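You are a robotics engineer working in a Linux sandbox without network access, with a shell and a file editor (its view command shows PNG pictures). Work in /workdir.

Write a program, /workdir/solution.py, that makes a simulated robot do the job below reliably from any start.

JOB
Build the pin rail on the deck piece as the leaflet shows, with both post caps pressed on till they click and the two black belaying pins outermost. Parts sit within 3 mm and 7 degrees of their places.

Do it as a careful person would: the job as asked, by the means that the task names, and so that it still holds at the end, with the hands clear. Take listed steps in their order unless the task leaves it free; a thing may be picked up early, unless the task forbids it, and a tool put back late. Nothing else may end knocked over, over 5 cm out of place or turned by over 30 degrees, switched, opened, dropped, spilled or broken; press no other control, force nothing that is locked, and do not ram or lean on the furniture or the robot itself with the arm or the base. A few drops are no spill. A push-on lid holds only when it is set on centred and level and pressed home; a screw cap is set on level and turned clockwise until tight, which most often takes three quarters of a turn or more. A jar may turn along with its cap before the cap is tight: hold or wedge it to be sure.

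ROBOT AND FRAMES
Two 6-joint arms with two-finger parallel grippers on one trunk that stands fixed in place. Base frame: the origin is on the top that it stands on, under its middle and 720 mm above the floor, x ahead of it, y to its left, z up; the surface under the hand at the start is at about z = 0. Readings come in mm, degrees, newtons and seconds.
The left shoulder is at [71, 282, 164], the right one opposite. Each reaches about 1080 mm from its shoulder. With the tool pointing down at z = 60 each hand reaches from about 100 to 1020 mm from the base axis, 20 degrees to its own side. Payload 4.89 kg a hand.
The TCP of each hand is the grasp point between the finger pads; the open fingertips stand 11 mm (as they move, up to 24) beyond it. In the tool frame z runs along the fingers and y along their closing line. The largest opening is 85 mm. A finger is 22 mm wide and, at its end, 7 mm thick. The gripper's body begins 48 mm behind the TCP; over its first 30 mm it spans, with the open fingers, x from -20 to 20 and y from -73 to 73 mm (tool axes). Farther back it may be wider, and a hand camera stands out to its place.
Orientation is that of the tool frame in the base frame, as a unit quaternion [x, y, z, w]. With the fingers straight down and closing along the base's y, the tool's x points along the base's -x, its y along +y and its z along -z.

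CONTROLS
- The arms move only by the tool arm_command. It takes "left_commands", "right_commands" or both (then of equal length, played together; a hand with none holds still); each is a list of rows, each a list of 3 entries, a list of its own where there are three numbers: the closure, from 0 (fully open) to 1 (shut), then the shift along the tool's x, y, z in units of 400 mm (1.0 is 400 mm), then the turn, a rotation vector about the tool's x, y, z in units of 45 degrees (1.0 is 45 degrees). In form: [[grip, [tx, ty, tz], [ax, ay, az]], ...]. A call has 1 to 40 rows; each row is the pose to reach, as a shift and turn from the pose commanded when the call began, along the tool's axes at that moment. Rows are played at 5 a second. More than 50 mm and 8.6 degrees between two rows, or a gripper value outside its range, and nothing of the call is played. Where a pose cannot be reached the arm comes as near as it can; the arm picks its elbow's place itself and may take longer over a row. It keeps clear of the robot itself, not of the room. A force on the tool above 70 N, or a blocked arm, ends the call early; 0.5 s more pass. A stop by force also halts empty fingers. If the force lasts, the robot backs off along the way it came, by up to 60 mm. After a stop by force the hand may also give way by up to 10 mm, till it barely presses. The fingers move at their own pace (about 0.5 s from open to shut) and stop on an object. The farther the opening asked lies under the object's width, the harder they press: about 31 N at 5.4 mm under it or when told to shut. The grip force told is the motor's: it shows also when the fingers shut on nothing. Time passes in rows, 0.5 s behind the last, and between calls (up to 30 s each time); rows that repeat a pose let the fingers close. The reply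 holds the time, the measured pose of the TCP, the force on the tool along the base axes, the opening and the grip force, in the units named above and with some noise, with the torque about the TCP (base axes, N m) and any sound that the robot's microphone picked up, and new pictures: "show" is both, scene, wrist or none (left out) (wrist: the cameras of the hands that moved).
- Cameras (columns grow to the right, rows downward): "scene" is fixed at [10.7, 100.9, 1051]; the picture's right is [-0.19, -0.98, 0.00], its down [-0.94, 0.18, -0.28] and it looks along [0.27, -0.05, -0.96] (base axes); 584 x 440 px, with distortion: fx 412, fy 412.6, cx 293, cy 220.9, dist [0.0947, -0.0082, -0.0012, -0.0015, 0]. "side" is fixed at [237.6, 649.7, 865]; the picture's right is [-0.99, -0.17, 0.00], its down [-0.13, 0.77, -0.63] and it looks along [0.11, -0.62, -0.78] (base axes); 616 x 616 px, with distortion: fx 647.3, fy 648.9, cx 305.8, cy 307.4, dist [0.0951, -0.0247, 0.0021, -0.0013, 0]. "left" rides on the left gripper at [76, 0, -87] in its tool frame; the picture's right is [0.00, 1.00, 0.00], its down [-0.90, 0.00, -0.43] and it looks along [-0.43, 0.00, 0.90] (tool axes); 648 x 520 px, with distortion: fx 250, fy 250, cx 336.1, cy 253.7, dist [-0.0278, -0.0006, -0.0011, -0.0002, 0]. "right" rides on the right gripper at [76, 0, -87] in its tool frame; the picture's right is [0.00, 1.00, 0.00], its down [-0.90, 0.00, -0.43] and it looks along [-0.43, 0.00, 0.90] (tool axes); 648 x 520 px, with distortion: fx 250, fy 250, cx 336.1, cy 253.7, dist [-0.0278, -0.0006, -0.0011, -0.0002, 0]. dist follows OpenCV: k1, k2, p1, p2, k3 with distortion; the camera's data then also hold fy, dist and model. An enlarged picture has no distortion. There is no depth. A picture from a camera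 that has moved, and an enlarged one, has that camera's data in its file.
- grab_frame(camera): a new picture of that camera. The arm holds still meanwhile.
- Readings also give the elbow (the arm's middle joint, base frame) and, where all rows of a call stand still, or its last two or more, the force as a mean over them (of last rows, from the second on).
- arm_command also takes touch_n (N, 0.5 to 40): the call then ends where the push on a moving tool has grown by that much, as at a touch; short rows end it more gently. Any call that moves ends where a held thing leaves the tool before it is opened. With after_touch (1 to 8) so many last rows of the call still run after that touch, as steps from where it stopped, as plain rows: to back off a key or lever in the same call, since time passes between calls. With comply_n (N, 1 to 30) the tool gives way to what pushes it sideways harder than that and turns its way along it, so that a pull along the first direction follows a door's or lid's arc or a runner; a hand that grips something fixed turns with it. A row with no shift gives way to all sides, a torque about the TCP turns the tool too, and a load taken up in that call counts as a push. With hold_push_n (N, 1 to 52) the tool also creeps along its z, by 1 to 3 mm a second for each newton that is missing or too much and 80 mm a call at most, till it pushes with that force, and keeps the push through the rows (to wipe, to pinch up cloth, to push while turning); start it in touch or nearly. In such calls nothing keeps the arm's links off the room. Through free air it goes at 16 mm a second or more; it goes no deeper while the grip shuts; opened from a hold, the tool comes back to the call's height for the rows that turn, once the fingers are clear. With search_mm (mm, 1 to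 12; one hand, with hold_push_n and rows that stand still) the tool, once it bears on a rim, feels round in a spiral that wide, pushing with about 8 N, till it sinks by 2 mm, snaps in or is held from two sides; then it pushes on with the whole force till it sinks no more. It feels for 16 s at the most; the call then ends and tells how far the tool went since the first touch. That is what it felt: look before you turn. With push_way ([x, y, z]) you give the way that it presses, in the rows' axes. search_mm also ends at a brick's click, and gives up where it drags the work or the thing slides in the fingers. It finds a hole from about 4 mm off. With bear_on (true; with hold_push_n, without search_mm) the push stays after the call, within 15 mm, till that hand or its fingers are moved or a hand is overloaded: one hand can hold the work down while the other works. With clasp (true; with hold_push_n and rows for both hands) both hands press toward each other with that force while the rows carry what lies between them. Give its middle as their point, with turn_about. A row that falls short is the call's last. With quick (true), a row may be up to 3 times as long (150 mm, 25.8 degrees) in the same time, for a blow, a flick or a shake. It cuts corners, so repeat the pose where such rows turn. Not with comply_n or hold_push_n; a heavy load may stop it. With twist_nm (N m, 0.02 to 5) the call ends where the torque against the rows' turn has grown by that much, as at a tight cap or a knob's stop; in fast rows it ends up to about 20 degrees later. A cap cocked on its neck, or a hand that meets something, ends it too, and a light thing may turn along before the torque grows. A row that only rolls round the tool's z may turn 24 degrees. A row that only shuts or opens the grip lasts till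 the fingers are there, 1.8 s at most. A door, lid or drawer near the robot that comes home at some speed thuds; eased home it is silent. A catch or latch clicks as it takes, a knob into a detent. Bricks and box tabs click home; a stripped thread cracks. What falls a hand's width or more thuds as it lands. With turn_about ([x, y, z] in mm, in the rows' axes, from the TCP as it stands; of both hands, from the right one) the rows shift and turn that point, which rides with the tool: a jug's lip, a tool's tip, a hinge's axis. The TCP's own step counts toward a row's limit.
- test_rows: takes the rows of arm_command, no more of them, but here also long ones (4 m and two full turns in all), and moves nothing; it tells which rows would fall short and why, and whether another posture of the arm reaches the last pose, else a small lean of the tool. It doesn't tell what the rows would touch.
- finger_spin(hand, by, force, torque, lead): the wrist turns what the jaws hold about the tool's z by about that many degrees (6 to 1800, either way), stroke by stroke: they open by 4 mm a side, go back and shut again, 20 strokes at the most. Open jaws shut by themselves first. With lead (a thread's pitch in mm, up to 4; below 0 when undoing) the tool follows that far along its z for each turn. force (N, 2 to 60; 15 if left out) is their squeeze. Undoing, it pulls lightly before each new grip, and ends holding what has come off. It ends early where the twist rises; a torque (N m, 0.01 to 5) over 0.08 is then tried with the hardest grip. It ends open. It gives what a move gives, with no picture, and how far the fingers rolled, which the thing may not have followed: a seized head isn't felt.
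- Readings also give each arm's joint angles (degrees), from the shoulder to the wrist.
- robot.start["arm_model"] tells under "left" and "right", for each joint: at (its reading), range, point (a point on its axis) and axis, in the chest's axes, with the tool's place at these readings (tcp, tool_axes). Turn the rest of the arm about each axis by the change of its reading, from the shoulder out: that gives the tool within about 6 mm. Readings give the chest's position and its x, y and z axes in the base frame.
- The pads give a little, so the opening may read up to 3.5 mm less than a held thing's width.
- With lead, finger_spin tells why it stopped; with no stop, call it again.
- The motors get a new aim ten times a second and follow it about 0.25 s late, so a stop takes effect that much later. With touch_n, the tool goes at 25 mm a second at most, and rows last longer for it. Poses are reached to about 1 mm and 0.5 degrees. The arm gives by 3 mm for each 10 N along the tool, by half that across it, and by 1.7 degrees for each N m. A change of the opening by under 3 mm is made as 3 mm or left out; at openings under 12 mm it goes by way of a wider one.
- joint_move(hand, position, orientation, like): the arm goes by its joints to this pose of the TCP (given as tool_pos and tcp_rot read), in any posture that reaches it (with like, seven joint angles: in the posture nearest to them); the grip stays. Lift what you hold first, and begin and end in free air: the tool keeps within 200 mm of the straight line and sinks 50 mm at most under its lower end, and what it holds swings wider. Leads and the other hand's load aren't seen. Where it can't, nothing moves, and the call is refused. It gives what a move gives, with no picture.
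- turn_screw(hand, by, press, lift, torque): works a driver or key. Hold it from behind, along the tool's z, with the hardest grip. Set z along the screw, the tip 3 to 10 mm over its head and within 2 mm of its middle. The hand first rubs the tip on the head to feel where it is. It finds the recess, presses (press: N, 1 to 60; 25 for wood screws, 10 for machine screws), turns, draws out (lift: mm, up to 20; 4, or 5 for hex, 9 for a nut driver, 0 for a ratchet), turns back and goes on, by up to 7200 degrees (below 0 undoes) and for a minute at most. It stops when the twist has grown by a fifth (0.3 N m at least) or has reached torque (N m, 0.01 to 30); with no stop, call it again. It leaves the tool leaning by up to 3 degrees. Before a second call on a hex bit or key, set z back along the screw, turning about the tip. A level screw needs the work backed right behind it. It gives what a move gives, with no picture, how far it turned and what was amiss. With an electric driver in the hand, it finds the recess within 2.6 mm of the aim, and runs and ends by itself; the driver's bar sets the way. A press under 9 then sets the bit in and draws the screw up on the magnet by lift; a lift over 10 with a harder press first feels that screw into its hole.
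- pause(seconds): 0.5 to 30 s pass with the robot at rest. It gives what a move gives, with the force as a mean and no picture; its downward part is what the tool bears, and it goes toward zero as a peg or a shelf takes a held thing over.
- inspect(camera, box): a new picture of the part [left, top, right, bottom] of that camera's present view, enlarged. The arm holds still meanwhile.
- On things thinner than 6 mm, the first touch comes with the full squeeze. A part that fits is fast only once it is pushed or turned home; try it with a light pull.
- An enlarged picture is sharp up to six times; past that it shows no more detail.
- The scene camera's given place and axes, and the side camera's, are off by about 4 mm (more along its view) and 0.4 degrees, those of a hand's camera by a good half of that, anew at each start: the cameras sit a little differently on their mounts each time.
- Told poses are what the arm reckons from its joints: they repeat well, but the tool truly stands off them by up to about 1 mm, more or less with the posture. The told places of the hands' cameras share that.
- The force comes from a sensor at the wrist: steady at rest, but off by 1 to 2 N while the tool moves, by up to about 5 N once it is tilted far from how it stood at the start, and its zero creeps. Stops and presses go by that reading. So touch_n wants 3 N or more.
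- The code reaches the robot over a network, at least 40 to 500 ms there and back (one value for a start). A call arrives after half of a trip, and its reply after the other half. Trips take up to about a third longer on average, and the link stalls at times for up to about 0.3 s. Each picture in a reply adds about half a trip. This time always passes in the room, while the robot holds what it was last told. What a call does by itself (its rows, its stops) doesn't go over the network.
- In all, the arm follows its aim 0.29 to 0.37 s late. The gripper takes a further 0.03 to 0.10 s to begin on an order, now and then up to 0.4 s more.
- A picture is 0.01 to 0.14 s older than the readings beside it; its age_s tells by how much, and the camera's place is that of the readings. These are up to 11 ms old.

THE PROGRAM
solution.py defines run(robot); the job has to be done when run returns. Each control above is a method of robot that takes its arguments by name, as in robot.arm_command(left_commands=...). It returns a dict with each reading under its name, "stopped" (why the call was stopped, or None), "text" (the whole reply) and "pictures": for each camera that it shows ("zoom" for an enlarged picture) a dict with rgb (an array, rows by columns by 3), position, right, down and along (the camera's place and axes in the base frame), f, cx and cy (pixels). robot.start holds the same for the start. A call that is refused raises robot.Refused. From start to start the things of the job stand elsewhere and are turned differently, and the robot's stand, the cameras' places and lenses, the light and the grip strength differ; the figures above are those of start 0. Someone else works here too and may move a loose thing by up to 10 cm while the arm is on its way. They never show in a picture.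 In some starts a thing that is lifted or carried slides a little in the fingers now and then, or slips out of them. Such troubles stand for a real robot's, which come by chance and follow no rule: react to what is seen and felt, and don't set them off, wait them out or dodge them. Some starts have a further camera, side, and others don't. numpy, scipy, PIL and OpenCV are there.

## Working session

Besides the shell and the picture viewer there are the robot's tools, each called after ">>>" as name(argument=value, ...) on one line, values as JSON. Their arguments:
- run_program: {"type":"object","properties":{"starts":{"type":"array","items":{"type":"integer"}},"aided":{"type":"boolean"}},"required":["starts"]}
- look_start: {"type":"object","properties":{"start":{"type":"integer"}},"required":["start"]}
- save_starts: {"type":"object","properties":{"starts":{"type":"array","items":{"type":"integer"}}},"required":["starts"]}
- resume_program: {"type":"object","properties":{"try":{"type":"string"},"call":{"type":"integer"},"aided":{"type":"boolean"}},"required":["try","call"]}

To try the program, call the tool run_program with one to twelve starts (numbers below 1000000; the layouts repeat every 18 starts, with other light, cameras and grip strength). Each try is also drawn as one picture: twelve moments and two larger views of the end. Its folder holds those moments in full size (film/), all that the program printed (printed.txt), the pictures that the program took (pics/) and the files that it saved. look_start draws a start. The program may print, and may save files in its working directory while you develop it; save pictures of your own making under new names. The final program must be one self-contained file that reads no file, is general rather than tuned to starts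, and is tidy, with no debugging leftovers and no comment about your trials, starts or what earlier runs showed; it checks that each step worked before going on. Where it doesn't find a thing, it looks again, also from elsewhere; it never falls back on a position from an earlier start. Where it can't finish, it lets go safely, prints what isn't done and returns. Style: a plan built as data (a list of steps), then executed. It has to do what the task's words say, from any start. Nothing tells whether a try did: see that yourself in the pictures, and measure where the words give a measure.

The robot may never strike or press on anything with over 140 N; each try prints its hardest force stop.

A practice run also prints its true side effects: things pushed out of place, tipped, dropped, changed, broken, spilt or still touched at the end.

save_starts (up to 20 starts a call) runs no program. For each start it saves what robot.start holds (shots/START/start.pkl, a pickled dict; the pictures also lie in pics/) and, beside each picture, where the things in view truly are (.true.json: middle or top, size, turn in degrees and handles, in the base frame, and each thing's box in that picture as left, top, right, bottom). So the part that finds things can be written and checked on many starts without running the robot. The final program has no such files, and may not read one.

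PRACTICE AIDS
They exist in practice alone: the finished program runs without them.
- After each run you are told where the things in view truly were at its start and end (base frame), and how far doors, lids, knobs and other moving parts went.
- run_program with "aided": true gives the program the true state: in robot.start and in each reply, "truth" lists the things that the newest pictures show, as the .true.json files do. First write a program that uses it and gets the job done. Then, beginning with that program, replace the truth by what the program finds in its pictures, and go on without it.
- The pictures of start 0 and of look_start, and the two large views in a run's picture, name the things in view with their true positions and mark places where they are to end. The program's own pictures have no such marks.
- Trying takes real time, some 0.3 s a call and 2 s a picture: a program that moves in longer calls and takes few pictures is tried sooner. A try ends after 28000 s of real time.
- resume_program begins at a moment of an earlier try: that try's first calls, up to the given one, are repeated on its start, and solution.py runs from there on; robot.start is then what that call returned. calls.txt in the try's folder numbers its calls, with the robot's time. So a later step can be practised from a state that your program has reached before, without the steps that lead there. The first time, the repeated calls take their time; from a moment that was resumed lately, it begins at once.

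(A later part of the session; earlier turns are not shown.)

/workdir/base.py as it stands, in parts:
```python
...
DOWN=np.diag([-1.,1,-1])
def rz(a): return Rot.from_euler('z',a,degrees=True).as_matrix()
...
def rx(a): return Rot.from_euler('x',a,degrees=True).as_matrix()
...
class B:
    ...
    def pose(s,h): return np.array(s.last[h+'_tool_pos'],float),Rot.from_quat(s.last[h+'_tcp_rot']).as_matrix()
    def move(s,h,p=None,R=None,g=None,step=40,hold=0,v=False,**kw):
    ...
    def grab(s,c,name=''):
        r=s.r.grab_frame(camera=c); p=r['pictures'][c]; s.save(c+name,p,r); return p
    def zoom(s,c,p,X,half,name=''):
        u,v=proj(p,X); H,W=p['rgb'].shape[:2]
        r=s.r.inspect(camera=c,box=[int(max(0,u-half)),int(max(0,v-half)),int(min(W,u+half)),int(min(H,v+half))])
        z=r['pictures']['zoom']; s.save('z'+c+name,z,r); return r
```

View /workdir/start0/pics/000_scene.png

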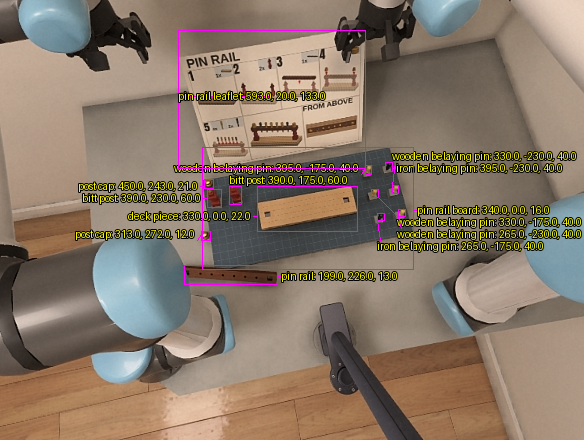

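View /workdir/start0/pics/000_side.png

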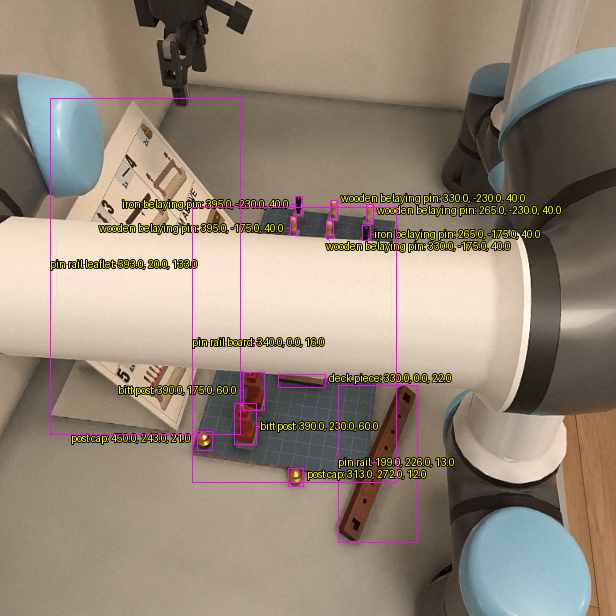

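```bash
cd /workdir && cat base.py ex2.py ex3.py; ls runs/*; cat shots/0/pics/000_scene.true.json | head -c 5000
```

```text
import numpy as np, pickle, cv2
from scipy.spatial.transform import Rotation as Rot
DOWN=np.diag([-1.,1,-1])
def rz(a): return Rot.from_euler('z',a,degrees=True).as_matrix()
def ry(a): return Rot.from_euler('y',a,degrees=True).as_matrix()
def rx(a): return Rot.from_euler('x',a,degrees=True).as_matrix()
def proj(p,X):
    X=np.asarray(X,float)-p['position']
    z=X@p['along']; x=X@p['right']/z; y=X@p['down']/z
    d=p.get('dist')
    if d is not None:
        r=x*x+y*y; k=1+d[0]*r+d[1]*r*r+d[4]*r**3
        x,y=x*k+2*d[2]*x*y+d[3]*(r+2*x*x), y*k+d[2]*(r+2*y*y)+2*d[3]*x*y
    return np.stack([p['f']*x+p['cx'],p.get('fy',p['f'])*y+p['cy']],-1)
class B:
    def __init__(s,robot):
        s.r=robot; s.last=dict(robot.start); s.n=0
        s.cmd={h:s.pose(h) for h in('left','right')}
        s.g={h:0. for h in('left','right')}
    def pose(s,h): return np.array(s.last[h+'_tool_pos'],float),Rot.from_quat(s.last[h+'_tcp_rot']).as_matrix()
    def move(s,h,p=None,R=None,g=None,step=40,hold=0,v=False,**kw):
        p0,R0=s.cmd[h]
        p=p0 if p is None else np.array(p,float); R=R0 if R is None else R
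        if g is not None: s.g[h]=g
        t=R0.T@(p-p0); a=Rot.from_matrix(R0.T@R).as_rotvec(degrees=True)
        n=max(1,int(np.ceil(np.linalg.norm(t)/step)),int(np.ceil(np.linalg.norm(a)/8)))
        rows=[[s.g[h],list(t*min(1,k/n)/400),list(a*min(1,k/n)/45)] for k in range(1,n+1+hold)]
        r=s.r.arm_command(**{h+'_commands':rows},**kw)
        s.last.update(r)
        s.cmd[h]=(p,R)
        if r['stopped'] or kw.get('hold_push_n') or kw.get('comply_n'): s.cmd[h]=s.pose(h)
        pm,Rm=s.pose(h)
        print(h,'to',np.round(p,1),'err',np.round(pm-p,2),np.round(Rot.from_matrix(Rm@R.T).as_rotvec(degrees=True),2),'F',r[h+'_force'],'gap',r[h+'_finger_gap'],r[h+'_grip_force'],'J',r[h+'_joint angles'],'t',r['clock'],r['stopped'])
        if v or r['stopped']: print(r['text'])
        return r
    def save(s,name,p,r=None):
        p=dict(p); p['read']={k:v for k,v in s.last.items() if k not in('pictures','arm_model')}
        if r is not None: p['truth']=r.get('truth')
        pickle.dump(p,open(f'{s.n:03d}_{name}.pkl','wb')); cv2.imwrite(f'{s.n:03d}_{name}.png',p['rgb'][...,::-1]); s.n+=1
    def grab(s,c,name=''):
        r=s.r.grab_frame(camera=c); p=r['pictures'][c]; s.save(c+name,p,r); return p
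    def zoom(s,c,p,X,half,name=''):
        u,v=proj(p,X); H,W=p['rgb'].shape[:2]
        r=s.r.inspect(camera=c,box=[int(max(0,u-half)),int(max(0,v-half)),int(min(W,u+half)),int(min(H,v+half))])
        z=r['pictures']['zoom']; s.save('z'+c+name,z,r); return r
G=lambda mm: 1-mm/85
def run(robot):
    b=B(robot)
    T=robot.start['truth']
    get=lambda n:[np.array(t['centre']) for t in T if t['name']==n]
    b.move('left',[480,200,330],DOWN); b.move('right',[400,-300,330],DOWN)
    b.move('left',[390,175,160],DOWN)
    b.move('right',[350,-20,200],rx(60)@DOWN)
    b.move('left',[390,175,88],g=G(45))
    b.move('left',g=1,hold=2,v=True)
    p=b.grab('left'); b.zoom('left',p,[390,175,60],100,'held')
    b.move('left',[390,175,120],step=10)
    b.move('left',[330,104,230])
    p=b.grab('left'); b.zoom('left',p,[330,104,200],100,'held')
    p=b.grab('right'); b.zoom('right',p,[330,104,200],90,'post'); b.zoom('right',p,[330,104,165],45,'post')
    b.move('right',[380,-250,200],rx(30)@DOWN)
    for k,(y0,y1) in enumerate([(175,-104),(230,104)]):
        if k:
            b.move('left',[390,y0,190]); b.move('left',[390,y0,88]); b.move('left',g=1,hold=2); b.move('left',[390,y0,190],step=15)
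        b.move('left',[330,y1,190]); b.move('left',[330,y1,119],hold=2)
        p=b.grab('left'); b.zoom('left',p,[330,y1,50],60,'over')
        b.move('left',[330,y1,99],step=3,touch_n=6,v=True)
        b.move('left',g=G(45),hold=2)
        b.move('left',[330,y1,190])
    p=b.grab('right'); b.zoom('right',p,[330,-104,80],60,'postin')
    c=get('pin rail')[0]; R=rz(90)@DOWN
    b.move('left',[c[0],c[1],190],rz(-90)@DOWN)
    p=b.grab('left'); b.zoom('left',p,c,120,'rail')
    b.move('left',[c[0],c[1],35]); b.move('left',g=1,hold=2)
    b.move('left',[c[0],c[1],165],step=25); b.move('left',[330,0,165]); b.move('left',[330,0,153],hold=2)
    p=b.grab('left'); b.zoom('left',p,[330,104,135],60,'railover');b.zoom('left',p,[330,40,135],150,'railover')
    p=b.grab('right'); b.zoom('right',p,[330,-104,120],60,'railover')
    b.move('left',[330,0,124],step=3,touch_n=6,v=True)
    b.move('left',g=G(45),hold=2)
    b.move('left',[330,0,200])
    for c,y1 in zip(get('post cap'),(-104,104)):
        b.move('left',[c[0],c[1],200],DOWN if c[0]<400 else rz(-170)@DOWN)
        b.move('left',[c[0],c[1],90])
        p=b.grab('left'); b.zoom('left',p,c,45,'cap')
        b.move('left',[c[0],c[1],c[2]+14.5]); b.move('left',g=1,hold=2)
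        b.move('left',[c[0],c[1],190],step=25); b.move('left',[330,y1,190],rz(-20)@DOWN); b.move('left',[330,y1,156],DOWN,hold=2)
        p=b.grab('left'); b.zoom('left',p,[330,y1,130],60,'capover')
        b.move('left',[330,y1,138],step=2,touch_n=5,v=True)
        b.move('left',hold=10,hold_push_n=45,v=True)
        b.zoom('left',p,[330,y1,130],60,'capon')
        b.move('left',g=G(45),hold=2)
        b.move('left',[330,y1,200])
    b.move('left',[380,150,300],DOWN); b.move('left',[350,30,260],rx(-60)@DOWN)
    b.move('right',[380,-250,220],DOWN)
    for k,(c,y1) in enumerate(zip(get('iron belaying pin')[:1]+get('wooden belaying pin')[:1],(-70,-42))):
        b.move('right',[c[0],c[1],220],g=G(30)); b.move('right',[c[0],c[1],64]); b.move('right',g=1,hold=2)
        b.move('right',[c[0],c[1],100],step=10); b.move('right',[c[0],c[1],240]); b.move('right',[330,-100,240])
        p=b.grab('left'); b.zoom('left',p,[330,-100,210],50,'pin')
        if k==0: b.move('left',[380,250,250],rx(-30)@DOWN)
        b.move('right',[330,y1,220]);b.move('right',[330,y1,175],hold=2)
        p=b.grab('right'); b.zoom('right',p,[330,y1,140],70,'pinover')
        b.move('right',[330,y1,142],step=3,touch_n=5,v=True)
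        b.move('right',g=G(20),hold=2)
        b.move('right',[330,y1,220])
    p=b.grab('left'); b.zoom('left',p,[330,0,100],100,'end')
import time
G=lambda mm: 1-mm/85
def test(b,h,poses):
    p0,R0=b.cmd[h]
    rows=[[0.5,list(R0.T@(np.array(p)-p0)/400),list(Rot.from_matrix(R0.T@R).as_rotvec(degrees=True)/45)] for p,R in poses]
    t=time.time()
    try:
        r=b.r.test_rows(**{h+'_commands':rows}); print('TEST',h,poses[-1][0],round(time.time()-t,2),{k:v for k,v in r.items() if k not in('truth','pictures')})
    except b.r.Refused as e: print('REFUSED',e)
def run(robot):
    b=B(robot)
    d=[np.array(t['centre']) for t in robot.start['truth'] if t['name']=='bitt post'][0]-[60,175,25]
    b.move('left',[400,330,330],DOWN); b.move('right',[400,-330,330],DOWN)
    test(b,'left',[([330,0,200],DOWN)])
    test(b,'left',[([101,43,200],rz(-90)@DOWN),([101,43,30],rz(-90)@DOWN)])
    test(b,'left',[([30,0,300],rz(-90)@DOWN),([30,0,30],rz(-90)@DOWN)])
    test(b,'left',[([201,334,200],rz(-150)@DOWN),([201,334,30],rz(-150)@DOWN)])
    test(b,'left',[([246,322,200],rz(-150)@DOWN),([246,322,30],rz(-150)@DOWN)])
    test(b,'left',[([116,216,200],rz(90)@DOWN),([116,216,35],rz(90)@DOWN)])
    test(b,'right',[([201,0,200],rz(90)@DOWN),([201,334,200],rz(90)@DOWN),([201,334,30],rz(90)@DOWN)])
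    test(b,'left',[([400,-300,330],DOWN)])
    for h,s in(('left',1),('right',-1)):
        b.move(h,[330,s*400,250],ry(30)@DOWN,hold=3)
        p=b.grab(h); P,R=b.pose(h)
        b.zoom(h,p,P+R@[0,0,-5],110,'fingers')
        b.zoom(h,p,P+R@[0,47,-5],60,'finger'); b.zoom(h,p,P+R@[0,-47,-5],60,'finger')
        for off,R in [([20,0,130],ry(25)@DOWN),([80,0,130],DOWN),([0,-60*s,150],rz(-80*s)@DOWN),([0,60*s,150],rz(80*s)@DOWN),([30,90*s,130],rx(-30*s)@DOWN),([110,0,90],ry(30)@DOWN)]:
            b.move(h,d+off+[0,0,15],R,hold=3)
            p=b.grab(h); b.zoom(h,p,d,140,'deck')
        b.move(h,[400,s*330,330],DOWN)
    b.move('right',[300,-120,330],rx(90)@DOWN)
    b.move('left',[300,100,230],DOWN,hold=2)
    p=b.grab('right'); b.zoom('right',p,[300,100,330],150,'hand')
    b.move('left',[240,100,230],rz(-90)@DOWN,hold=2)
    p=b.grab('right')
    for g in(85,45,20,0):
        b.move('left',g=G(g),hold=2); b.zoom('right',p,[240,100,290],80,'hand%d'%g)
    b.move('left',[400,330,330],DOWN,g=0)
    b.move('right',[250,-150,250],rz(45)@rx(70)@DOWN,hold=2); b.grab('right','stand')
    b.move('right',[280,-30,200],rz(80)@rx(60)@DOWN,hold=2); b.grab('right','stand')
runs/002_start5:
pics

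runs/003_start6:
000_zsideposts.pkl
000_zsideposts.png
001_zsideleaf.pkl
001_zsideleaf.png
002_zsidepins.pkl
002_zsidepins.png
003_zsidecap.pkl
003_zsidecap.png
004_left.pkl
004_left.png
005_left.pkl
005_left.png
006_zleftdeck.pkl
006_zleftdeck.png
007_zlefthole.pkl
007_zlefthole.png
008_zleftposts.pkl
008_zleftposts.png
009_left.pkl
009_left.png
010_zleftposts.pkl
010_zleftposts.png
011_right.pkl
011_right.png
012_zrightrail.pkl
012_zrightrail.png
013_zrightrail.pkl
013_zrightrail.png
014_zrightpin.pkl
014_zrightpin.png
calls.txt
film
film.png
pics
printed.txt
solution.py

runs/004_start11:
000_left.pkl
000_left.png
001_zleftheld.pkl
001_zleftheld.png
002_left.pkl
002_left.png
003_zleftheld.pkl
003_zleftheld.png
004_right.pkl
004_right.png
005_zrightpost.pkl
005_zrightpost.png
006_zrightpost.pkl
006_zrightpost.png
007_left.pkl
007_left.png
008_zleftover.pkl
008_zleftover.png
009_left.pkl
009_left.png
010_zleftover.pkl
010_zleftover.png
011_right.pkl
011_right.png
012_zrightpostin.pkl
012_zrightpostin.png
013_left.pkl
013_left.png
014_zleftrail.pkl
014_zleftrail.png
015_left.pkl
015_left.png
016_zleftrailover.pkl
016_zleftrailover.png
017_zleftrailover.pkl
017_zleftrailover.png
018_right.pkl
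018_right.png
019_zrightrailover.pkl
019_zrightrailover.png
020_left.pkl
020_left.png
021_zleftcap.pkl
021_zleftcap.png
022_left.pkl
022_left.png
023_zleftcapover.pkl
023_zleftcapover.png
024_zleftcapon.pkl
024_zleftcapon.png
025_left.pkl
025_left.png
026_zleftcap.pkl
026_zleftcap.png
027_left.pkl
027_left.png
028_zleftcapover.pkl
028_zleftcapover.png
029_zleftcapon.pkl
029_zleftcapon.png
030_left.pkl
030_left.png
031_zleftpin.pkl
031_zleftpin.png
032_right.pkl
032_right.png
033_zrightpinover.pkl
033_zrightpinover.png
034_left.pkl
034_left.png
035_zleftpin.pkl
035_zleftpin.png
036_right.pkl
036_right.png
037_zrightpinover.pkl
037_zrightpinover.png
038_left.pkl
038_left.png
039_zleftend.pkl
039_zleftend.png
calls.txt
film
film.png
pics
printed.txt
solution.py

runs/005_start14:
000_left.pkl
000_left.png
001_zleftfingers.pkl
001_zleftfingers.png
002_zleftfinger.pkl
002_zleftfinger.png
003_zleftfinger.pkl
003_zleftfinger.png
004_left.pkl
004_left.png
005_zleftdeck.pkl
005_zleftdeck.png
006_left.pkl
006_left.png
007_zleftdeck.pkl
007_zleftdeck.png
008_left.pkl
008_left.png
009_zleftdeck.pkl
009_zleftdeck.png
010_left.pkl
010_left.png
011_zleftdeck.pkl
011_zleftdeck.png
012_left.pkl
012_left.png
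013_zleftdeck.pkl
013_zleftdeck.png
014_left.pkl
014_left.png
015_zleftdeck.pkl
015_zleftdeck.png
016_right.pkl
016_right.png
017_zrightfingers.pkl
017_zrightfingers.png
018_zrightfinger.pkl
018_zrightfinger.png
019_zrightfinger.pkl
019_zrightfinger.png
020_right.pkl
020_right.png
021_zrightdeck.pkl
021_zrightdeck.png
022_right.pkl
022_right.png
023_zrightdeck.pkl
023_zrightdeck.png
024_right.pkl
024_right.png
025_zrightdeck.pkl
025_zrightdeck.png
026_right.pkl
026_right.png
027_zrightdeck.pkl
027_zrightdeck.png
028_right.pkl
028_right.png
029_zrightdeck.pkl
029_zrightdeck.png
030_right.pkl
030_right.png
031_zrightdeck.pkl
031_zrightdeck.png
032_right.pkl
032_right.png
033_zrighthand.pkl
033_zrighthand.png
034_right.pkl
034_right.png
035_zrighthand85.pkl
035_zrighthand85.png
036_zrighthand45.pkl
036_zrighthand45.png
037_zrighthand20.pkl
037_zrighthand20.png
038_zrighthand0.pkl
038_zrighthand0.png
039_rightstand.pkl
039_rightstand.png
040_rightstand.pkl
040_rightstand.png
calls.txt
film
film.png
pics
printed.txt
solution.py

runs/005_start17:
000_left.pkl
000_left.png
001_zleftfingers.pkl
001_zleftfingers.png
002_zleftfinger.pkl
002_zleftfinger.png
003_zleftfinger.pkl
003_zleftfinger.png
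004_left.pkl
004_left.png
005_zleftdeck.pkl
005_zleftdeck.png
006_left.pkl
006_left.png
007_zleftdeck.pkl
007_zleftdeck.png
008_left.pkl
008_left.png
009_zleftdeck.pkl
009_zleftdeck.png
010_left.pkl
010_left.png
011_zleftdeck.pkl
011_zleftdeck.png
012_left.pkl
012_left.png
013_zleftdeck.pkl
013_zleftdeck.png
014_left.pkl
014_left.png
015_zleftdeck.pkl
015_zleftdeck.png
016_right.pkl
016_right.png
017_zrightfingers.pkl
017_zrightfingers.png
018_zrightfinger.pkl
018_zrightfinger.png
019_zrightfinger.pkl
019_zrightfinger.png
020_right.pkl
020_right.png
021_zrightdeck.pkl
021_zrightdeck.png
022_right.pkl
022_right.png
023_zrightdeck.pkl
023_zrightdeck.png
024_right.pkl
024_right.png
025_zrightdeck.pkl
025_zrightdeck.png
026_right.pkl
026_right.png
027_zrightdeck.pkl
027_zrightdeck.png
028_right.pkl
028_right.png
029_zrightdeck.pkl
029_zrightdeck.png
030_right.pkl
030_right.png
031_zrightdeck.pkl
031_zrightdeck.png
032_right.pkl
032_right.png
033_zrighthand.pkl
033_zrighthand.png
034_right.pkl
034_right.png
035_zrighthand85.pkl
035_zrighthand85.png
036_zrighthand45.pkl
036_zrighthand45.png
037_zrighthand20.pkl
037_zrighthand20.png
038_zrighthand0.pkl
038_zrighthand0.png
039_rightstand.pkl
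039_rightstand.png
040_rightstand.pkl
040_rightstand.png
calls.txt
film
film.png
pics
printed.txt
solution.py

runs/005_start4:
000_left.pkl
000_left.png
001_zleftfingers.pkl
001_zleftfingers.png
002_zleftfinger.pkl
002_zleftfinger.png
003_zleftfinger.pkl
003_zleftfinger.png
004_left.pkl
004_left.png
005_zleftdeck.pkl
005_zleftdeck.png
006_left.pkl
006_left.png
007_zleftdeck.pkl
007_zleftdeck.png
008_left.pkl
008_left.png
009_zleftdeck.pkl
009_zleftdeck.png
010_left.pkl
010_left.png
011_zleftdeck.pkl
011_zleftdeck.png
012_left.pkl
012_left.png
013_zleftdeck.pkl
013_zleftdeck.png
014_left.pkl
014_left.png
015_zleftdeck.pkl
015_zleftdeck.png
016_right.pkl
016_right.png
017_zrightfingers.pkl
017_zrightfingers.png
018_zrightfinger.pkl
018_zrightfinger.png
019_zrightfinger.pkl
019_zrightfinger.png
020_right.pkl
020_right.png
021_zrightdeck.pkl
021_zrightdeck.png
022_right.pkl
022_right.png
023_zrightdeck.pkl
023_zrightdeck.png
024_right.pkl
024_right.png
025_zrightdeck.pkl
025_zrightdeck.png
026_right.pkl
026_right.png
027_zrightdeck.pkl
027_zrightdeck.png
028_right.pkl
028_right.png
029_zrightdeck.pkl
029_zrightdeck.png
030_right.pkl
030_right.png
031_zrightdeck.pkl
031_zrightdeck.png
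032_right.pkl
032_right.png
033_zrighthand.pkl
033_zrighthand.png
034_right.pkl
034_right.png
035_zrighthand85.pkl
035_zrighthand85.png
036_zrighthand45.pkl
036_zrighthand45.png
037_zrighthand20.pkl
037_zrighthand20.png
038_zrighthand0.pkl
038_zrighthand0.png
039_rightstand.pkl
039_rightstand.png
040_rightstand.pkl
040_rightstand.png
calls.txt
film
film.png
pics
printed.txt
solution.py

runs/005_start9:
000_left.pkl
000_left.png
001_zleftfingers.pkl
001_zleftfingers.png
002_zleftfinger.pkl
002_zleftfinger.png
003_zleftfinger.pkl
003_zleftfinger.png
004_left.pkl
004_left.png
005_zleftdeck.pkl
005_zleftdeck.png
006_left.pkl
006_left.png
007_zleftdeck.pkl
007_zleftdeck.png
008_left.pkl
008_left.png
009_zleftdeck.pkl
009_zleftdeck.png
010_left.pkl
010_left.png
011_zleftdeck.pkl
011_zleftdeck.png
012_left.pkl
012_left.png
013_zleftdeck.pkl
013_zleftdeck.png
014_left.pkl
014_left.png
015_zleftdeck.pkl
015_zleftdeck.png
016_right.pkl
016_right.png
017_zrightfingers.pkl
017_zrightfingers.png
018_zrightfinger.pkl
018_zrightfinger.png
019_zrightfinger.pkl
019_zrightfinger.png
020_right.pkl
020_right.png
021_zrightdeck.pkl
021_zrightdeck.png
022_right.pkl
022_right.png
023_zrightdeck.pkl
023_zrightdeck.png
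024_right.pkl
024_right.png
025_zrightdeck.pkl
025_zrightdeck.png
026_right.pkl
026_right.png
027_zrightdeck.pkl
027_zrightdeck.png
028_right.pkl
028_right.png
029_zrightdeck.pkl
029_zrightdeck.png
030_right.pkl
030_right.png
031_zrightdeck.pkl
031_zrightdeck.png
032_right.pkl
032_right.png
033_zrighthand.pkl
033_zrighthand.png
034_right.pkl
034_right.png
035_zrighthand85.pkl
035_zrighthand85.png
036_zrighthand45.pkl
036_zrighthand45.png
037_zrighthand20.pkl
037_zrighthand20.png
038_zrighthand0.pkl
038_zrighthand0.png
039_rightstand.pkl
039_rightstand.png
040_rightstand.pkl
040_rightstand.png
calls.txt
film
film.png
pics
printed.txt
solution.py
{"time_s": 0.0, "things": [{"name": "bitt post", "centre": [390.0, 175.0, 60.0], "size": [22.0, 22.0, 102.0], "yaw": -90.0, "tilt": 0, "foot_top_z": [9.0, 111.0], "box": [229, 186, 241, 204]}, {"name": "bitt post", "centre": [390.0, 230.0, 60.0], "size": [22.0, 22.0, 102.0], "yaw": -90.0, "tilt": 0, "foot_top_z": [9.0, 111.0], "box": [207, 189, 221, 207]}, {"name": "pin rail", "centre": [199.0, 226.0, 13.0], "size": [240.0, 26.0, 14.0], "yaw": -105.0, "tilt": 34, "foot_top_z": [0.0, 26.0], "box": [184, 265, 277, 284]}, {"name": "iron belaying pin", "centre": [395.0, -230.0, 40.0], "size": [12.0, 12.0, 61.0], "yaw": -90.0, "tilt": 0, "foot_top_z": [9.0, 70.0], "box": [385, 162, 392, 171]}, {"name": "wooden belaying pin", "centre": [395.0, -175.0, 40.0], "size": [12.0, 12.0, 61.0], "yaw": -90.0, "tilt": 0, "foot_top_z": [9.0, 70.0], "box": [365, 165, 371, 174]}, {"name": "wooden belaying pin", "centre": [330.0, -175.0, 40.0], "size": [12.0, 12.0, 61.0], "yaw": -90.0, "tilt": 0, "foot_top_z": [9.0, 70.0], "box": [371, 189, 378, 197]}, {"name": "wooden belaying pin", "centre": [330.0, -230.0, 40.0], "size": [12.0, 12.0, 61.0], "yaw":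 -90.0, "tilt": 0, "foot_top_z": [9.0, 70.0], "box": [392, 185, 398, 193]}, {"name": "wooden belaying pin", "centre": [265.0, -230.0, 40.0], "size": [12.0, 12.0, 61.0], "yaw": -90.0, "tilt": 0, "foot_top_z": [9.0, 70.0], "box": [398, 209, 405, 216]}, {"name": "iron belaying pin", "centre": [265.0, -175.0, 40.0], "size": [12.0, 12.0, 61.0], "yaw": -90.0, "tilt": 0, "foot_top_z": [9.0, 70.0], "box": [377, 213, 384, 220]}, {"name": "post cap", "centre": [313.0, 272.0, 12.0], "size": [20.0, 20.0, 24.0], "yaw": -152.0, "tilt": 0, "foot_top_z": [0.0, 24.0], "box": [201, 231, 210, 240]}, {"name": "post cap", "centre": [450.0, 243.0, 21.0], "size": [20.0, 20.0, 24.0], "yaw": 130.0, "tilt": 0, "foot_top_z": [9.0, 33.0], "box": [204, 179, 213, 188]}, {"name": "pin rail leaflet", "centre": [593.0, 20.0, 133.0], "size": [420.0, 193.0, 265.0], "yaw": -90.0, "tilt": 0, "foot_top_z": [0.0, 265.0], "box": [178, 30, 365, 168]}, {"name": "deck piece", "centre": [330.0, 0.0, 22.0], "size": [250.0, 70.0, 26.0], "yaw": -90.0, "tilt": 0, "foot_top_z": [9.0, 35.0], "box": [257, 186, 357, 231]}, {"name": "pin rail board", "centre": [340.0, 0.0, 16.0], "size": [520.0, 250.0, 31.0], "yaw": -90.0, "tilt": 0, "foot_top_z": [0.0, 31.0], "box": [202, 147, 413, 269]}]}
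```

```bash
cd /workdir && cat mont.py; R=runs/004_start11; python3 mont.py tmp/m1.png 3 $R/001_z*.png $R/005_z*.png $R/006_z*.png $R/008_z*.png $R/012_z*.png $R/016_z*.png; python3 mont.py tmp/m2.png 3 $R/017_z*.png $R/019_z*.png $R/021_z*.png $R/023_z*.png $R/031_z*.png $R/034_z*.png;  python3 mont.py tmp/m3.png 3 $R/033_z*.png $R/037_z*.png $R/039_z*.png $R/026_z*.png $R/029_z*.png $R/014_z*.png
```

```text
import sys
from PIL import Image
out=sys.argv[1]; cols=int(sys.argv[2]); fs=sys.argv[3:]
ims=[Image.open(f) for f in fs]
w=max(i.width for i in ims);h=max(i.height for i in ims)
W=Image.new('RGB',(w*cols,h*((len(ims)+cols-1)//cols)))
for k,i in enumerate(ims): W.paste(i,(w*(k%cols),h*(k//cols)))
if W.width>1950: W=W.resize((1950,W.height*1950//W.width),Image.LANCZOS)
W.save(out)Traceback (most recent call last):
  File "/workdir/mont.py", line 4, in <module>
    ims=[Image.open(f) for f in fs]
         ~~~~~~~~~~^^^
    fp = builtins.open(filename, "rb")
FileNotFoundError: [Errno 2] No such file or directory: 'runs/004_start11/034_z*.png'
```

View /workdir/tmp/m1.png

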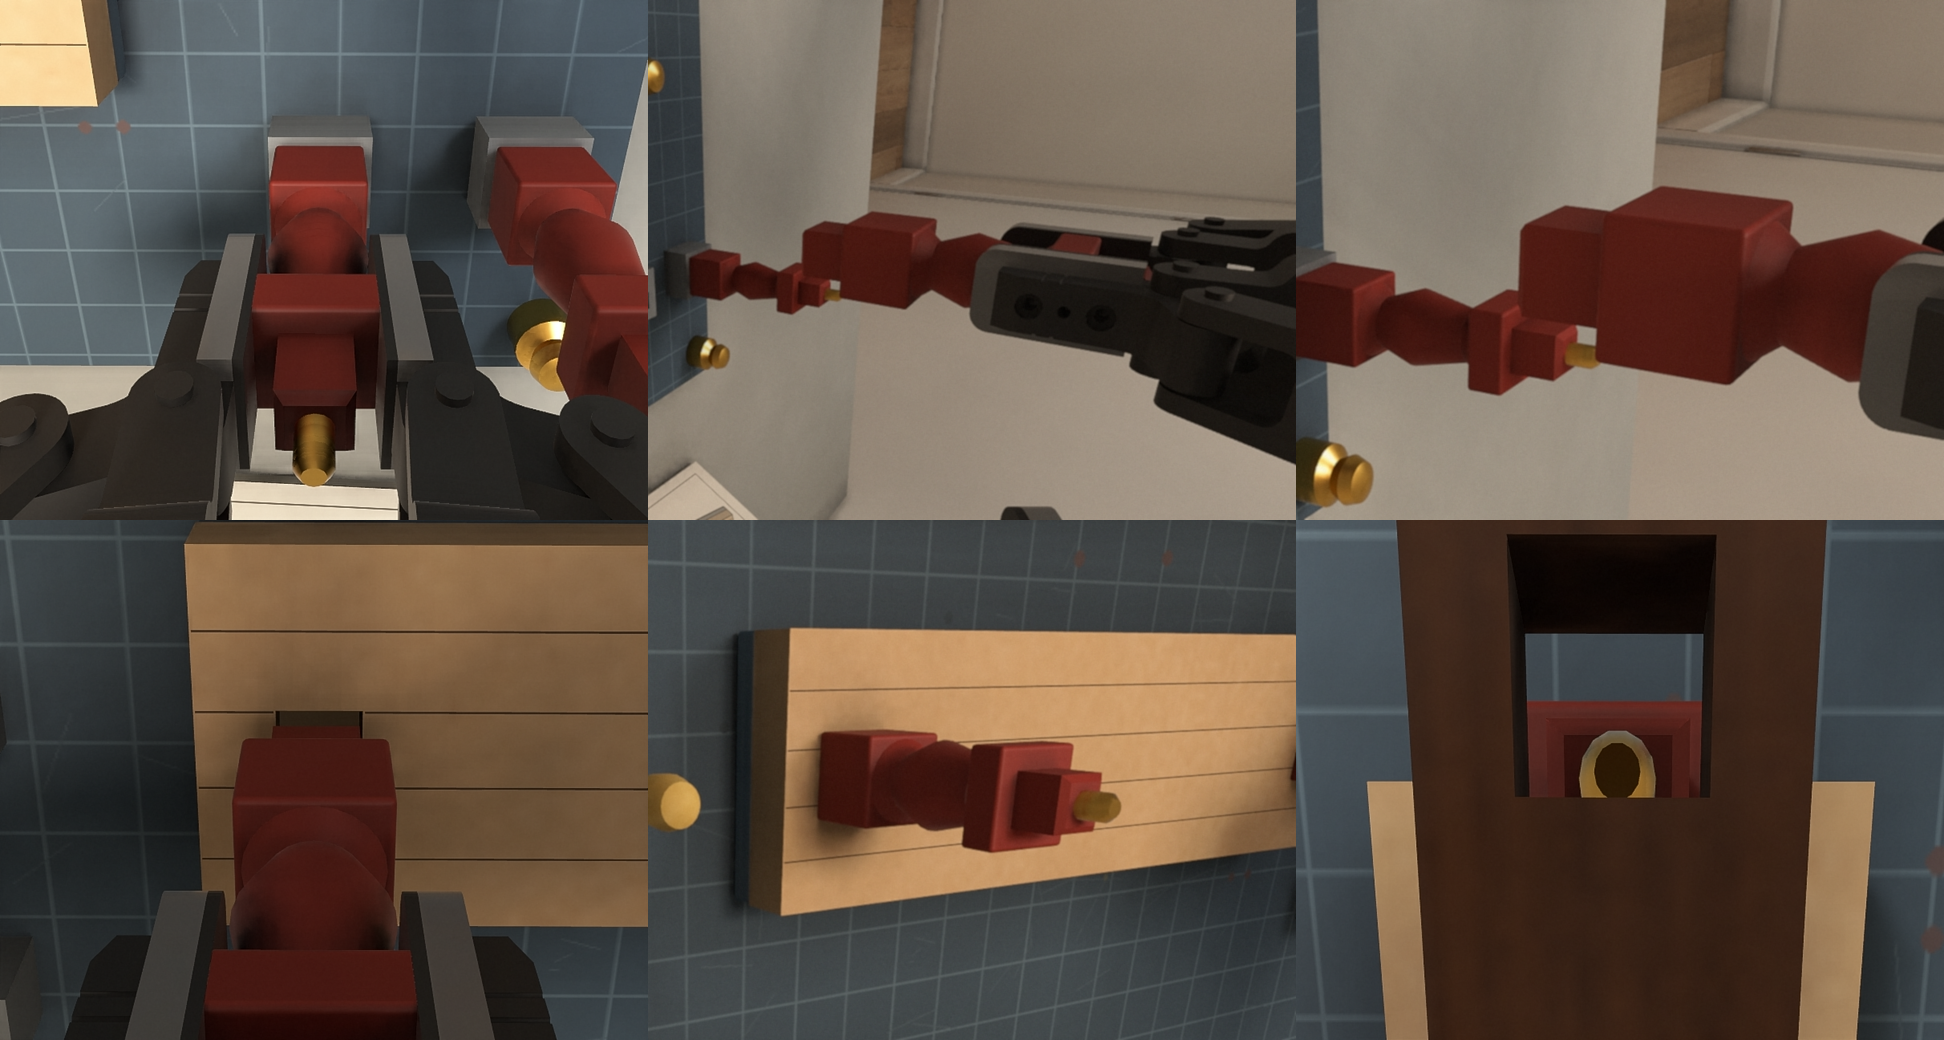

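View /workdir/tmp/m2.png

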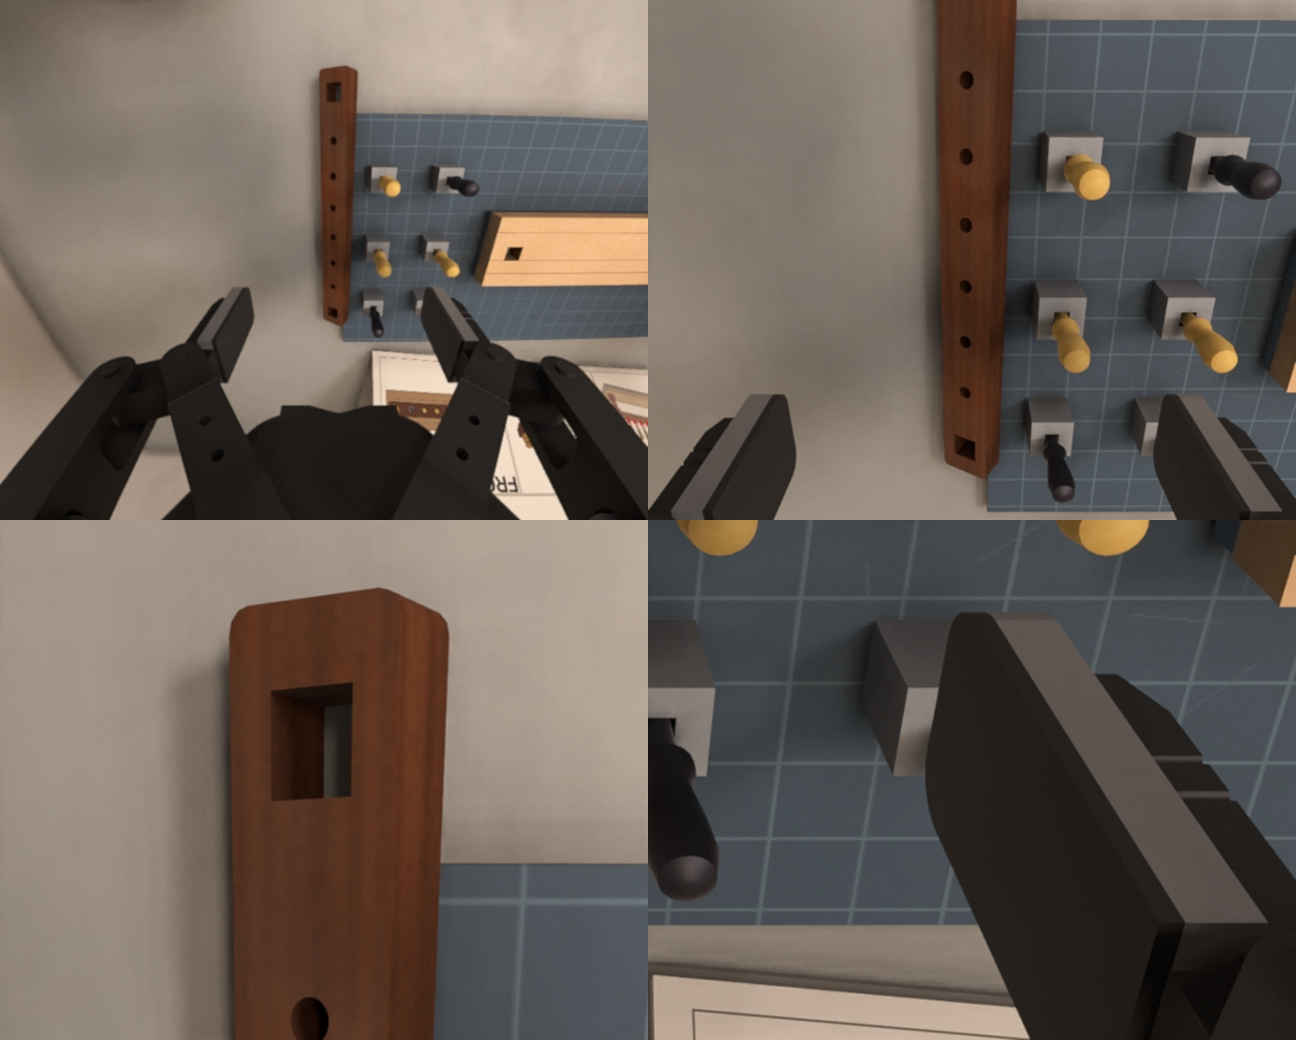

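View /workdir/tmp/m3.png

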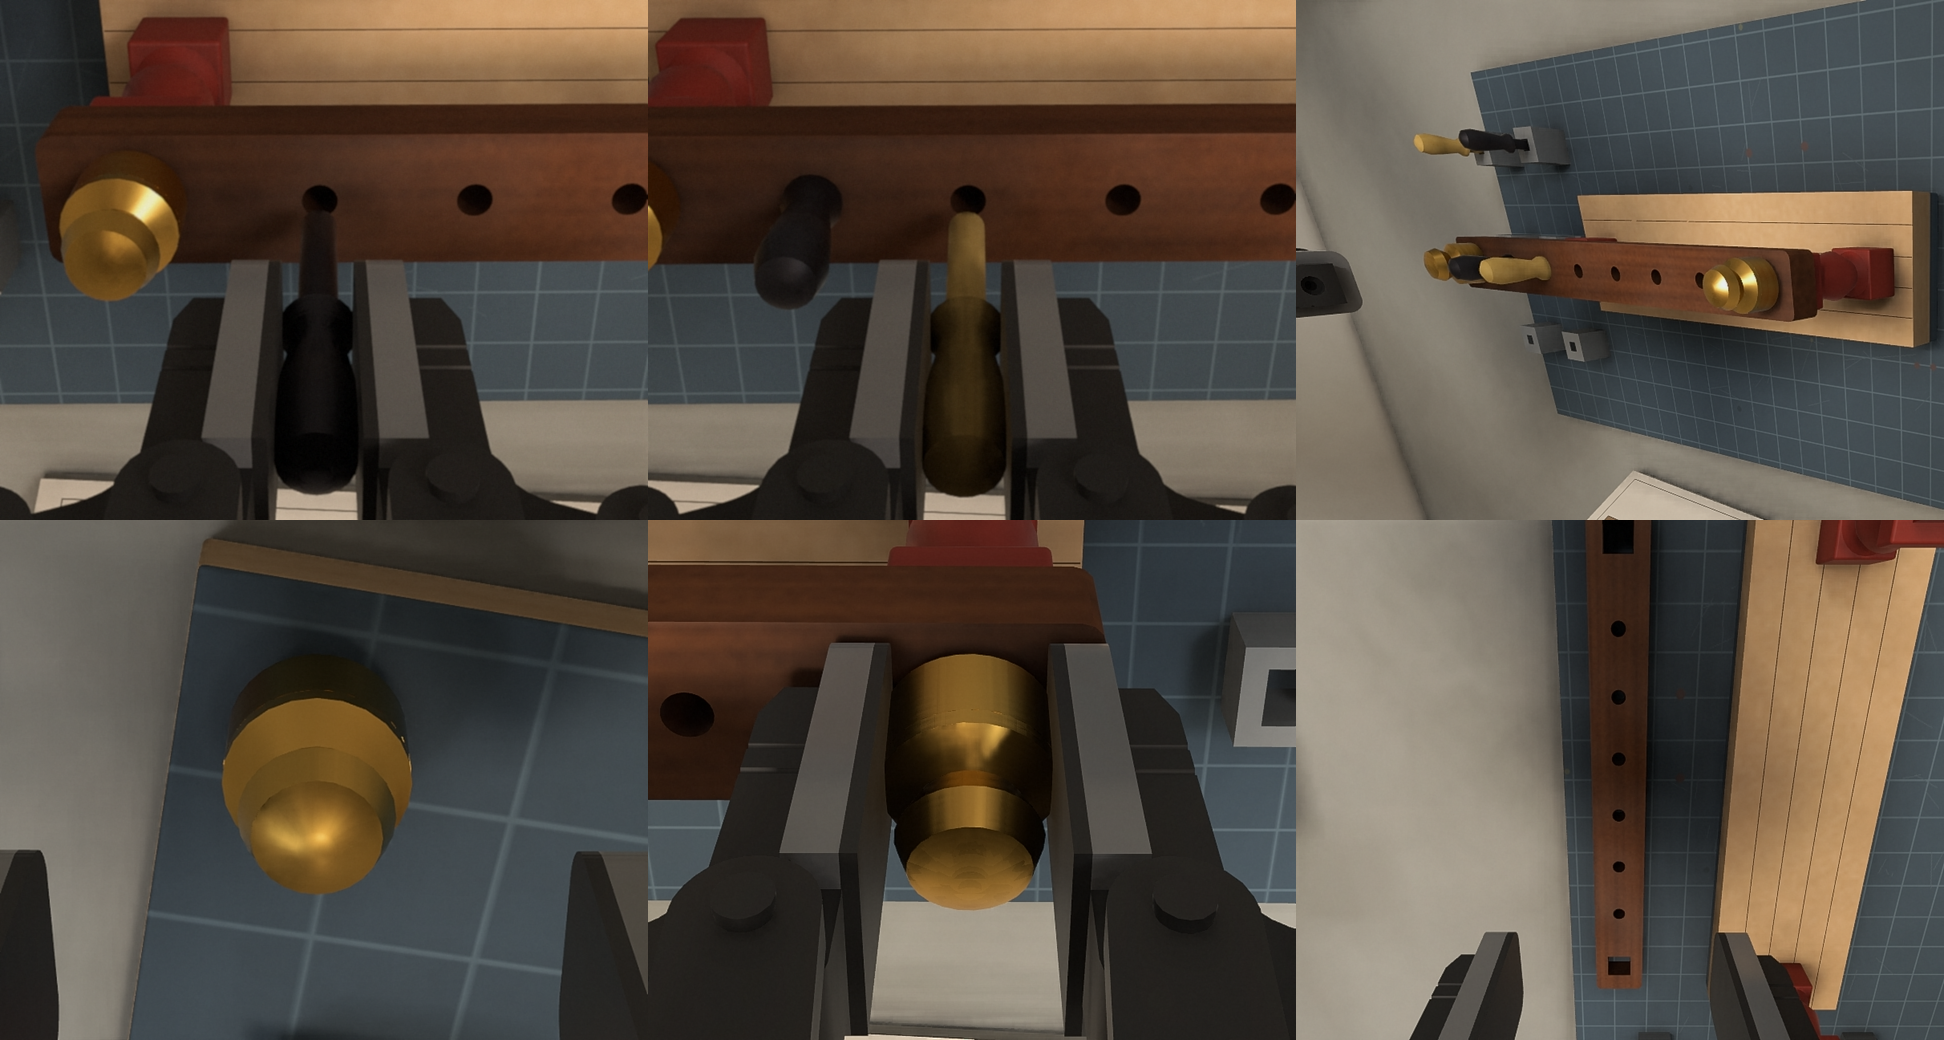

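```bash
cd /workdir && cat > ex4.py <<'EOF'
G=lambda mm: 1-mm/85
def run(robot):
    b=B(robot)
    T=robot.start['truth']
    get=lambda n:[np.array(t['centre']) for t in T if t['name']==n]
    b.move('left',[450,300,330],DOWN); b.move('right',[400,-330,330],DOWN)
    SIDE=np.array([[0,1,0],[0,0,1],[1,0,0.]])
    def own(name,z,half):
        p=b.grab('left'); P,R=b.pose('left'); b.zoom('left',p,P+R@[0,0,z],half,name)
    def show(name,spots,dz):
        b.move('left',[330,100,240+dz],rz(-90)@DOWN,hold=3)
        b.move('right',[330,-150,250],rx(90)@DOWN); b.move('right',[330,-120,220],SIDE); b.move('right',[330,60,170],SIDE,hold=3)
        p=b.grab('right')
        for yaw in(-90,-60):
            b.move('left',R=rz(yaw)@DOWN,hold=3)
            for z,half in spots: b.zoom('right',p,[330,100,240+dz-z],half,name)
        b.move('right',[330,-120,220],SIDE); b.move('right',[330,-150,250],rx(90)@DOWN)
    own('fingers',-5,110)
    b.move('left',[330,-100,200],DOWN);b.move('left',[330,-175,150],DOWN,g=G(30),hold=2)
    p=b.grab('left'); b.zoom('left',p,[330,-175,40],45,'pinholder'); b.zoom('left',p,[265,-175,40],45,'pinholder')
    b.move('left',[330,-175,74]); b.move('left',g=1,hold=2); b.move('left',[330,-175,200],step=15)
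    b.move('left',[330,100,240]); own('pin',25,60)
    show('pin',[(35,55),(50,43),(15,43)],35)
    b.move('left',[250,104,200],DOWN); b.move('left',[250,104,76]); b.move('left',g=G(45),hold=2); b.move('left',[250,104,200])
    b.move('left',[390,175,180],DOWN,hold=2)
    p=b.grab('left'); b.zoom('left',p,[390,200,70],70,'postholder')
    b.move('left',[390,175,100]); b.move('left',g=1,hold=2); b.move('left',[390,175,220],step=15); own('post',25,85)
    show('post',[(40,90),(75,43),(45,43),(10,43)],40)
    b.move('left',[390,175,200],DOWN); b.move('left',[390,175,120],hold=3); b.move('left',[390,175,101],step=3,touch_n=12,v=True); b.move('left',g=G(45),hold=2); b.move('left',[390,175,200])
    c=min(get('post cap'),key=lambda c:c[0])
    b.move('left',[c[0],c[1],200],DOWN); b.move('left',[c[0],c[1],c[2]+14.5]); b.move('left',g=1,hold=2); b.move('left',[c[0],c[1],200],step=25); own('cap',14,43)
    show('cap',[(14,43)],14)
    b.move('left',[330,100,300],rz(-90)@DOWN,hold=3)
    b.move('right',[330,-120,220],SIDE); b.move('right',[330,60,170],rx(25)@SIDE,hold=3)
    p=b.grab('right'); b.zoom('right',p,[330,100,285],43,'capunder')
    b.move('right',[330,-120,220],SIDE); b.move('right',[330,-150,250],rx(90)@DOWN)
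    b.move('left',[c[0],c[1],200],DOWN); b.move('left',[c[0],c[1],c[2]+15]); b.move('left',g=0,hold=2); b.move('left',[c[0],c[1],200])
    b.move('left',[380,60,200],DOWN); b.move('left',[380,60,70],DOWN,hold=3)
    p=b.grab('left'); b.zoom('left',p,[330,104,35],43,'mortise'); b.zoom('left',p,[330,90,35],110,'deckend')
    b.move('left',[380,60,200],DOWN)
EOF
cat base.py ex4.py > solution.py
```

```text
(no output)
```

>>> run_program(starts=[11], aided=true)

```text
start 11: the program ran to its end; ended at 148 s after 98 calls; force stops 0; side effects: none; picture: runs/006_start11/film.png
truly, at the start (base frame, mm): bitt post middle [390.0, 175.0, 60.0], turned -90.0 degrees; bitt post middle [390.0, 230.0, 60.0], turned -90.0 degrees; pin rail middle [243.0, 0.0, 16.0], turned -90.0 degrees; iron belaying pin middle [395.0, -230.0, 40.0], turned -90.0 degrees; wooden belaying pin middle [395.0, -175.0, 40.0], turned -90.0 degrees; wooden belaying pin middle [330.0, -175.0, 40.0], turned -90.0 degrees; wooden belaying pin middle [330.0, -230.0, 40.0], turned -90.0 degrees; wooden belaying pin middle [265.0, -230.0, 40.0], turned -90.0 degrees; iron belaying pin middle [265.0, -175.0, 40.0], turned -90.0 degrees; post cap middle [287.0, 189.0, 21.0], turned 71.0 degrees; post cap middle [447.0, 244.0, 21.0], turned -65.0 degrees; pin rail leaflet middle [612.0, 30.0, 133.0], turned -94.0 degrees; deck piece middle [330.0, 0.0, 22.0], turned -90.0 degrees; pin rail board middle [340.0, 0.0, 16.0], turned -90.0 degrees
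truly, at the end (base frame, mm): bitt post middle [390.0, 175.0, 60.0], turned -90.0 degrees; bitt post middle [390.0, 230.0, 60.0], turned -90.0 degrees; pin rail middle [243.0, 0.0, 16.0], turned -90.0 degrees; iron belaying pin middle [395.0, -230.0, 40.0], turned -88.0 degrees; wooden belaying pin middle [395.0, -175.0, 40.0], turned -90.0 degrees; wooden belaying pin middle [222.0, 100.0, 21.0], turned -71.0 degrees; wooden belaying pin middle [330.0, -230.0, 40.0], turned -90.0 degrees; wooden belaying pin middle [265.0, -230.0, 40.0], turned -90.0 degrees; iron belaying pin middle [265.0, -175.0, 40.0], turned -90.0 degrees; post cap middle [287.0, 188.0, 21.0], turned 72.0 degrees; post cap middle [447.0, 244.0, 21.0], turned -65.0 degrees; deck piece middle [330.0, 0.0, 22.0], turned -90.0 degrees; pin rail board middle [340.0, 0.0, 16.0], turned -90.0 degrees; pin rail leaflet middle [612.0, 30.0, 133.0], turned -94.0 degrees
blocked (forearm on something outside); the commanded pose is now the measured one
clock: 126.4
left_tool_pos: [329.6, 100.2, 299.7]
left_tcp_rot: [0.706, 0.708, -0.002, 0.001]
left_force: [-0.2, 0.2, -0.3]
left_torque: [-0.03, -0.04, 0.0]
left_finger_gap: 19.2
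left_grip_force: 36.3
left_joint angles: [31.1, -12.8, 0.0, 108.2, 95.4, 89.8, -58.7]
left_elbow: [-23.9, 463.0, 578.1]
right_tool_pos: [329.6, -13.8, 195.5]
right_tcp_rot: [-0.428, -0.44, -0.556, 0.561]
right_force: [1.3, 2.3, 3.2]
right_torque: [-0.38, -0.2, 0.15]
right_finger_gap: 85.3
right_grip_force: 0.0
right_joint angles: [7.5, 42.9, 0.0, 122.9, -38.1, 15.6, -115.4]
right_elbow: [346.0, -375.1, 474.9]
right joints allow a turn about the tool's z of: [290.0, -60.0]
the right forearm leant on something, up to 75 N
chest position: [-0.1, 0.0, 164.0]
chest axes: [[1.0, 0.0001, 0.0001], [-0.0001, 1.0, -0.0001], [-0.0001, 0.0001, 1.0]]
hardest press of base, trunk or arm so far: 52 N
stops so far: 1
stopped in row 5 (right hand): the arm was blocked (forearm on something outside); the commanded pose is now the measured one
right to [ 330. -120.  220.] err [-0.3 -0.1 -0.1] [0.   0.11 0.11] F [0.9, 2.9, 3.3] gap 85.3 0.1 J [-16.9, -6.2, 0.0, 139.0, 42.8, 17.0, 0.2] t 128.9 None
right to [ 330. -150.  250.] err [-0.5 -0.1  0.1] [-0.16  0.24 -0.24] F [0.6, 2.6, 2.9] gap 85.3 0.0 J [-23.8, -11.3, 0.0, 137.3, 36.3, 23.6, -89.5] t 132.2 None
left to [287. 189. 200.] err [-0.4 -0.5 -0.8] [0.   0.23 0.34] F [-0.2, -0.2, 0.0] gap 19.6 36.9 J [21.1, -25.3, 0.0, 131.1, 105.6, 90.0, 21.4] t 135.4 None
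left to [287. 189.  36.] err [-0.8 -0.8  0. ] [0.   0.11 0.23] F [-0.6, 0.0, 0.2] gap 19.6 37.3 J [21.2, -6.3, 0.0, 148.2, 141.7, 90.0, 21.4] t 137.3 None
left to [287. 189.  36.] err [-0.9 -0.7 -0.2] [0.   0.11 0.23] F [-0.4, -0.3, 0.9] gap 84.8 0.1 J [21.2, -6.3, 0.0, 148.2, 141.7, 90.0, 21.4] t 139.2 None
left to [287. 189. 200.] err [-0.8 -0.5 -0.3] [0.   0.11 0.23] F [-0.2, 0.0, 0.1] gap 84.8 0.1 J [21.2, -25.4, 0.0, 131.1, 105.6, 90.0, 21.4] t 141.0 None
left to [380.  60. 200.] err [-0.3 -0.8 -0.9] [0.23 0.34 0.23] F [-0.3, 0.3, -0.1] gap 84.8 0.1 J [32.3, 0.2, 0.0, 111.9, 111.7, 90.1, 32.5] t 142.8 None
left to [380.  60.  70.] err [ 0.1 -0.3 -0.5] [0.   0.11 0.23] F [0.4, 0.6, 0.5] gap 84.8 0.1 J [32.2, 10.7, 0.0, 122.7, 133.3, 89.9, 32.4] t 145.0 None
left to [380.  60. 200.] err [-0.1 -0.2 -0.2] [0.   0.11 0.23] F [0.4, -0.2, -0.5] gap 84.8 0.0 J [32.2, 0.0, 0.0, 112.1, 112.0, 89.9, 32.4] t 147.5 None
```

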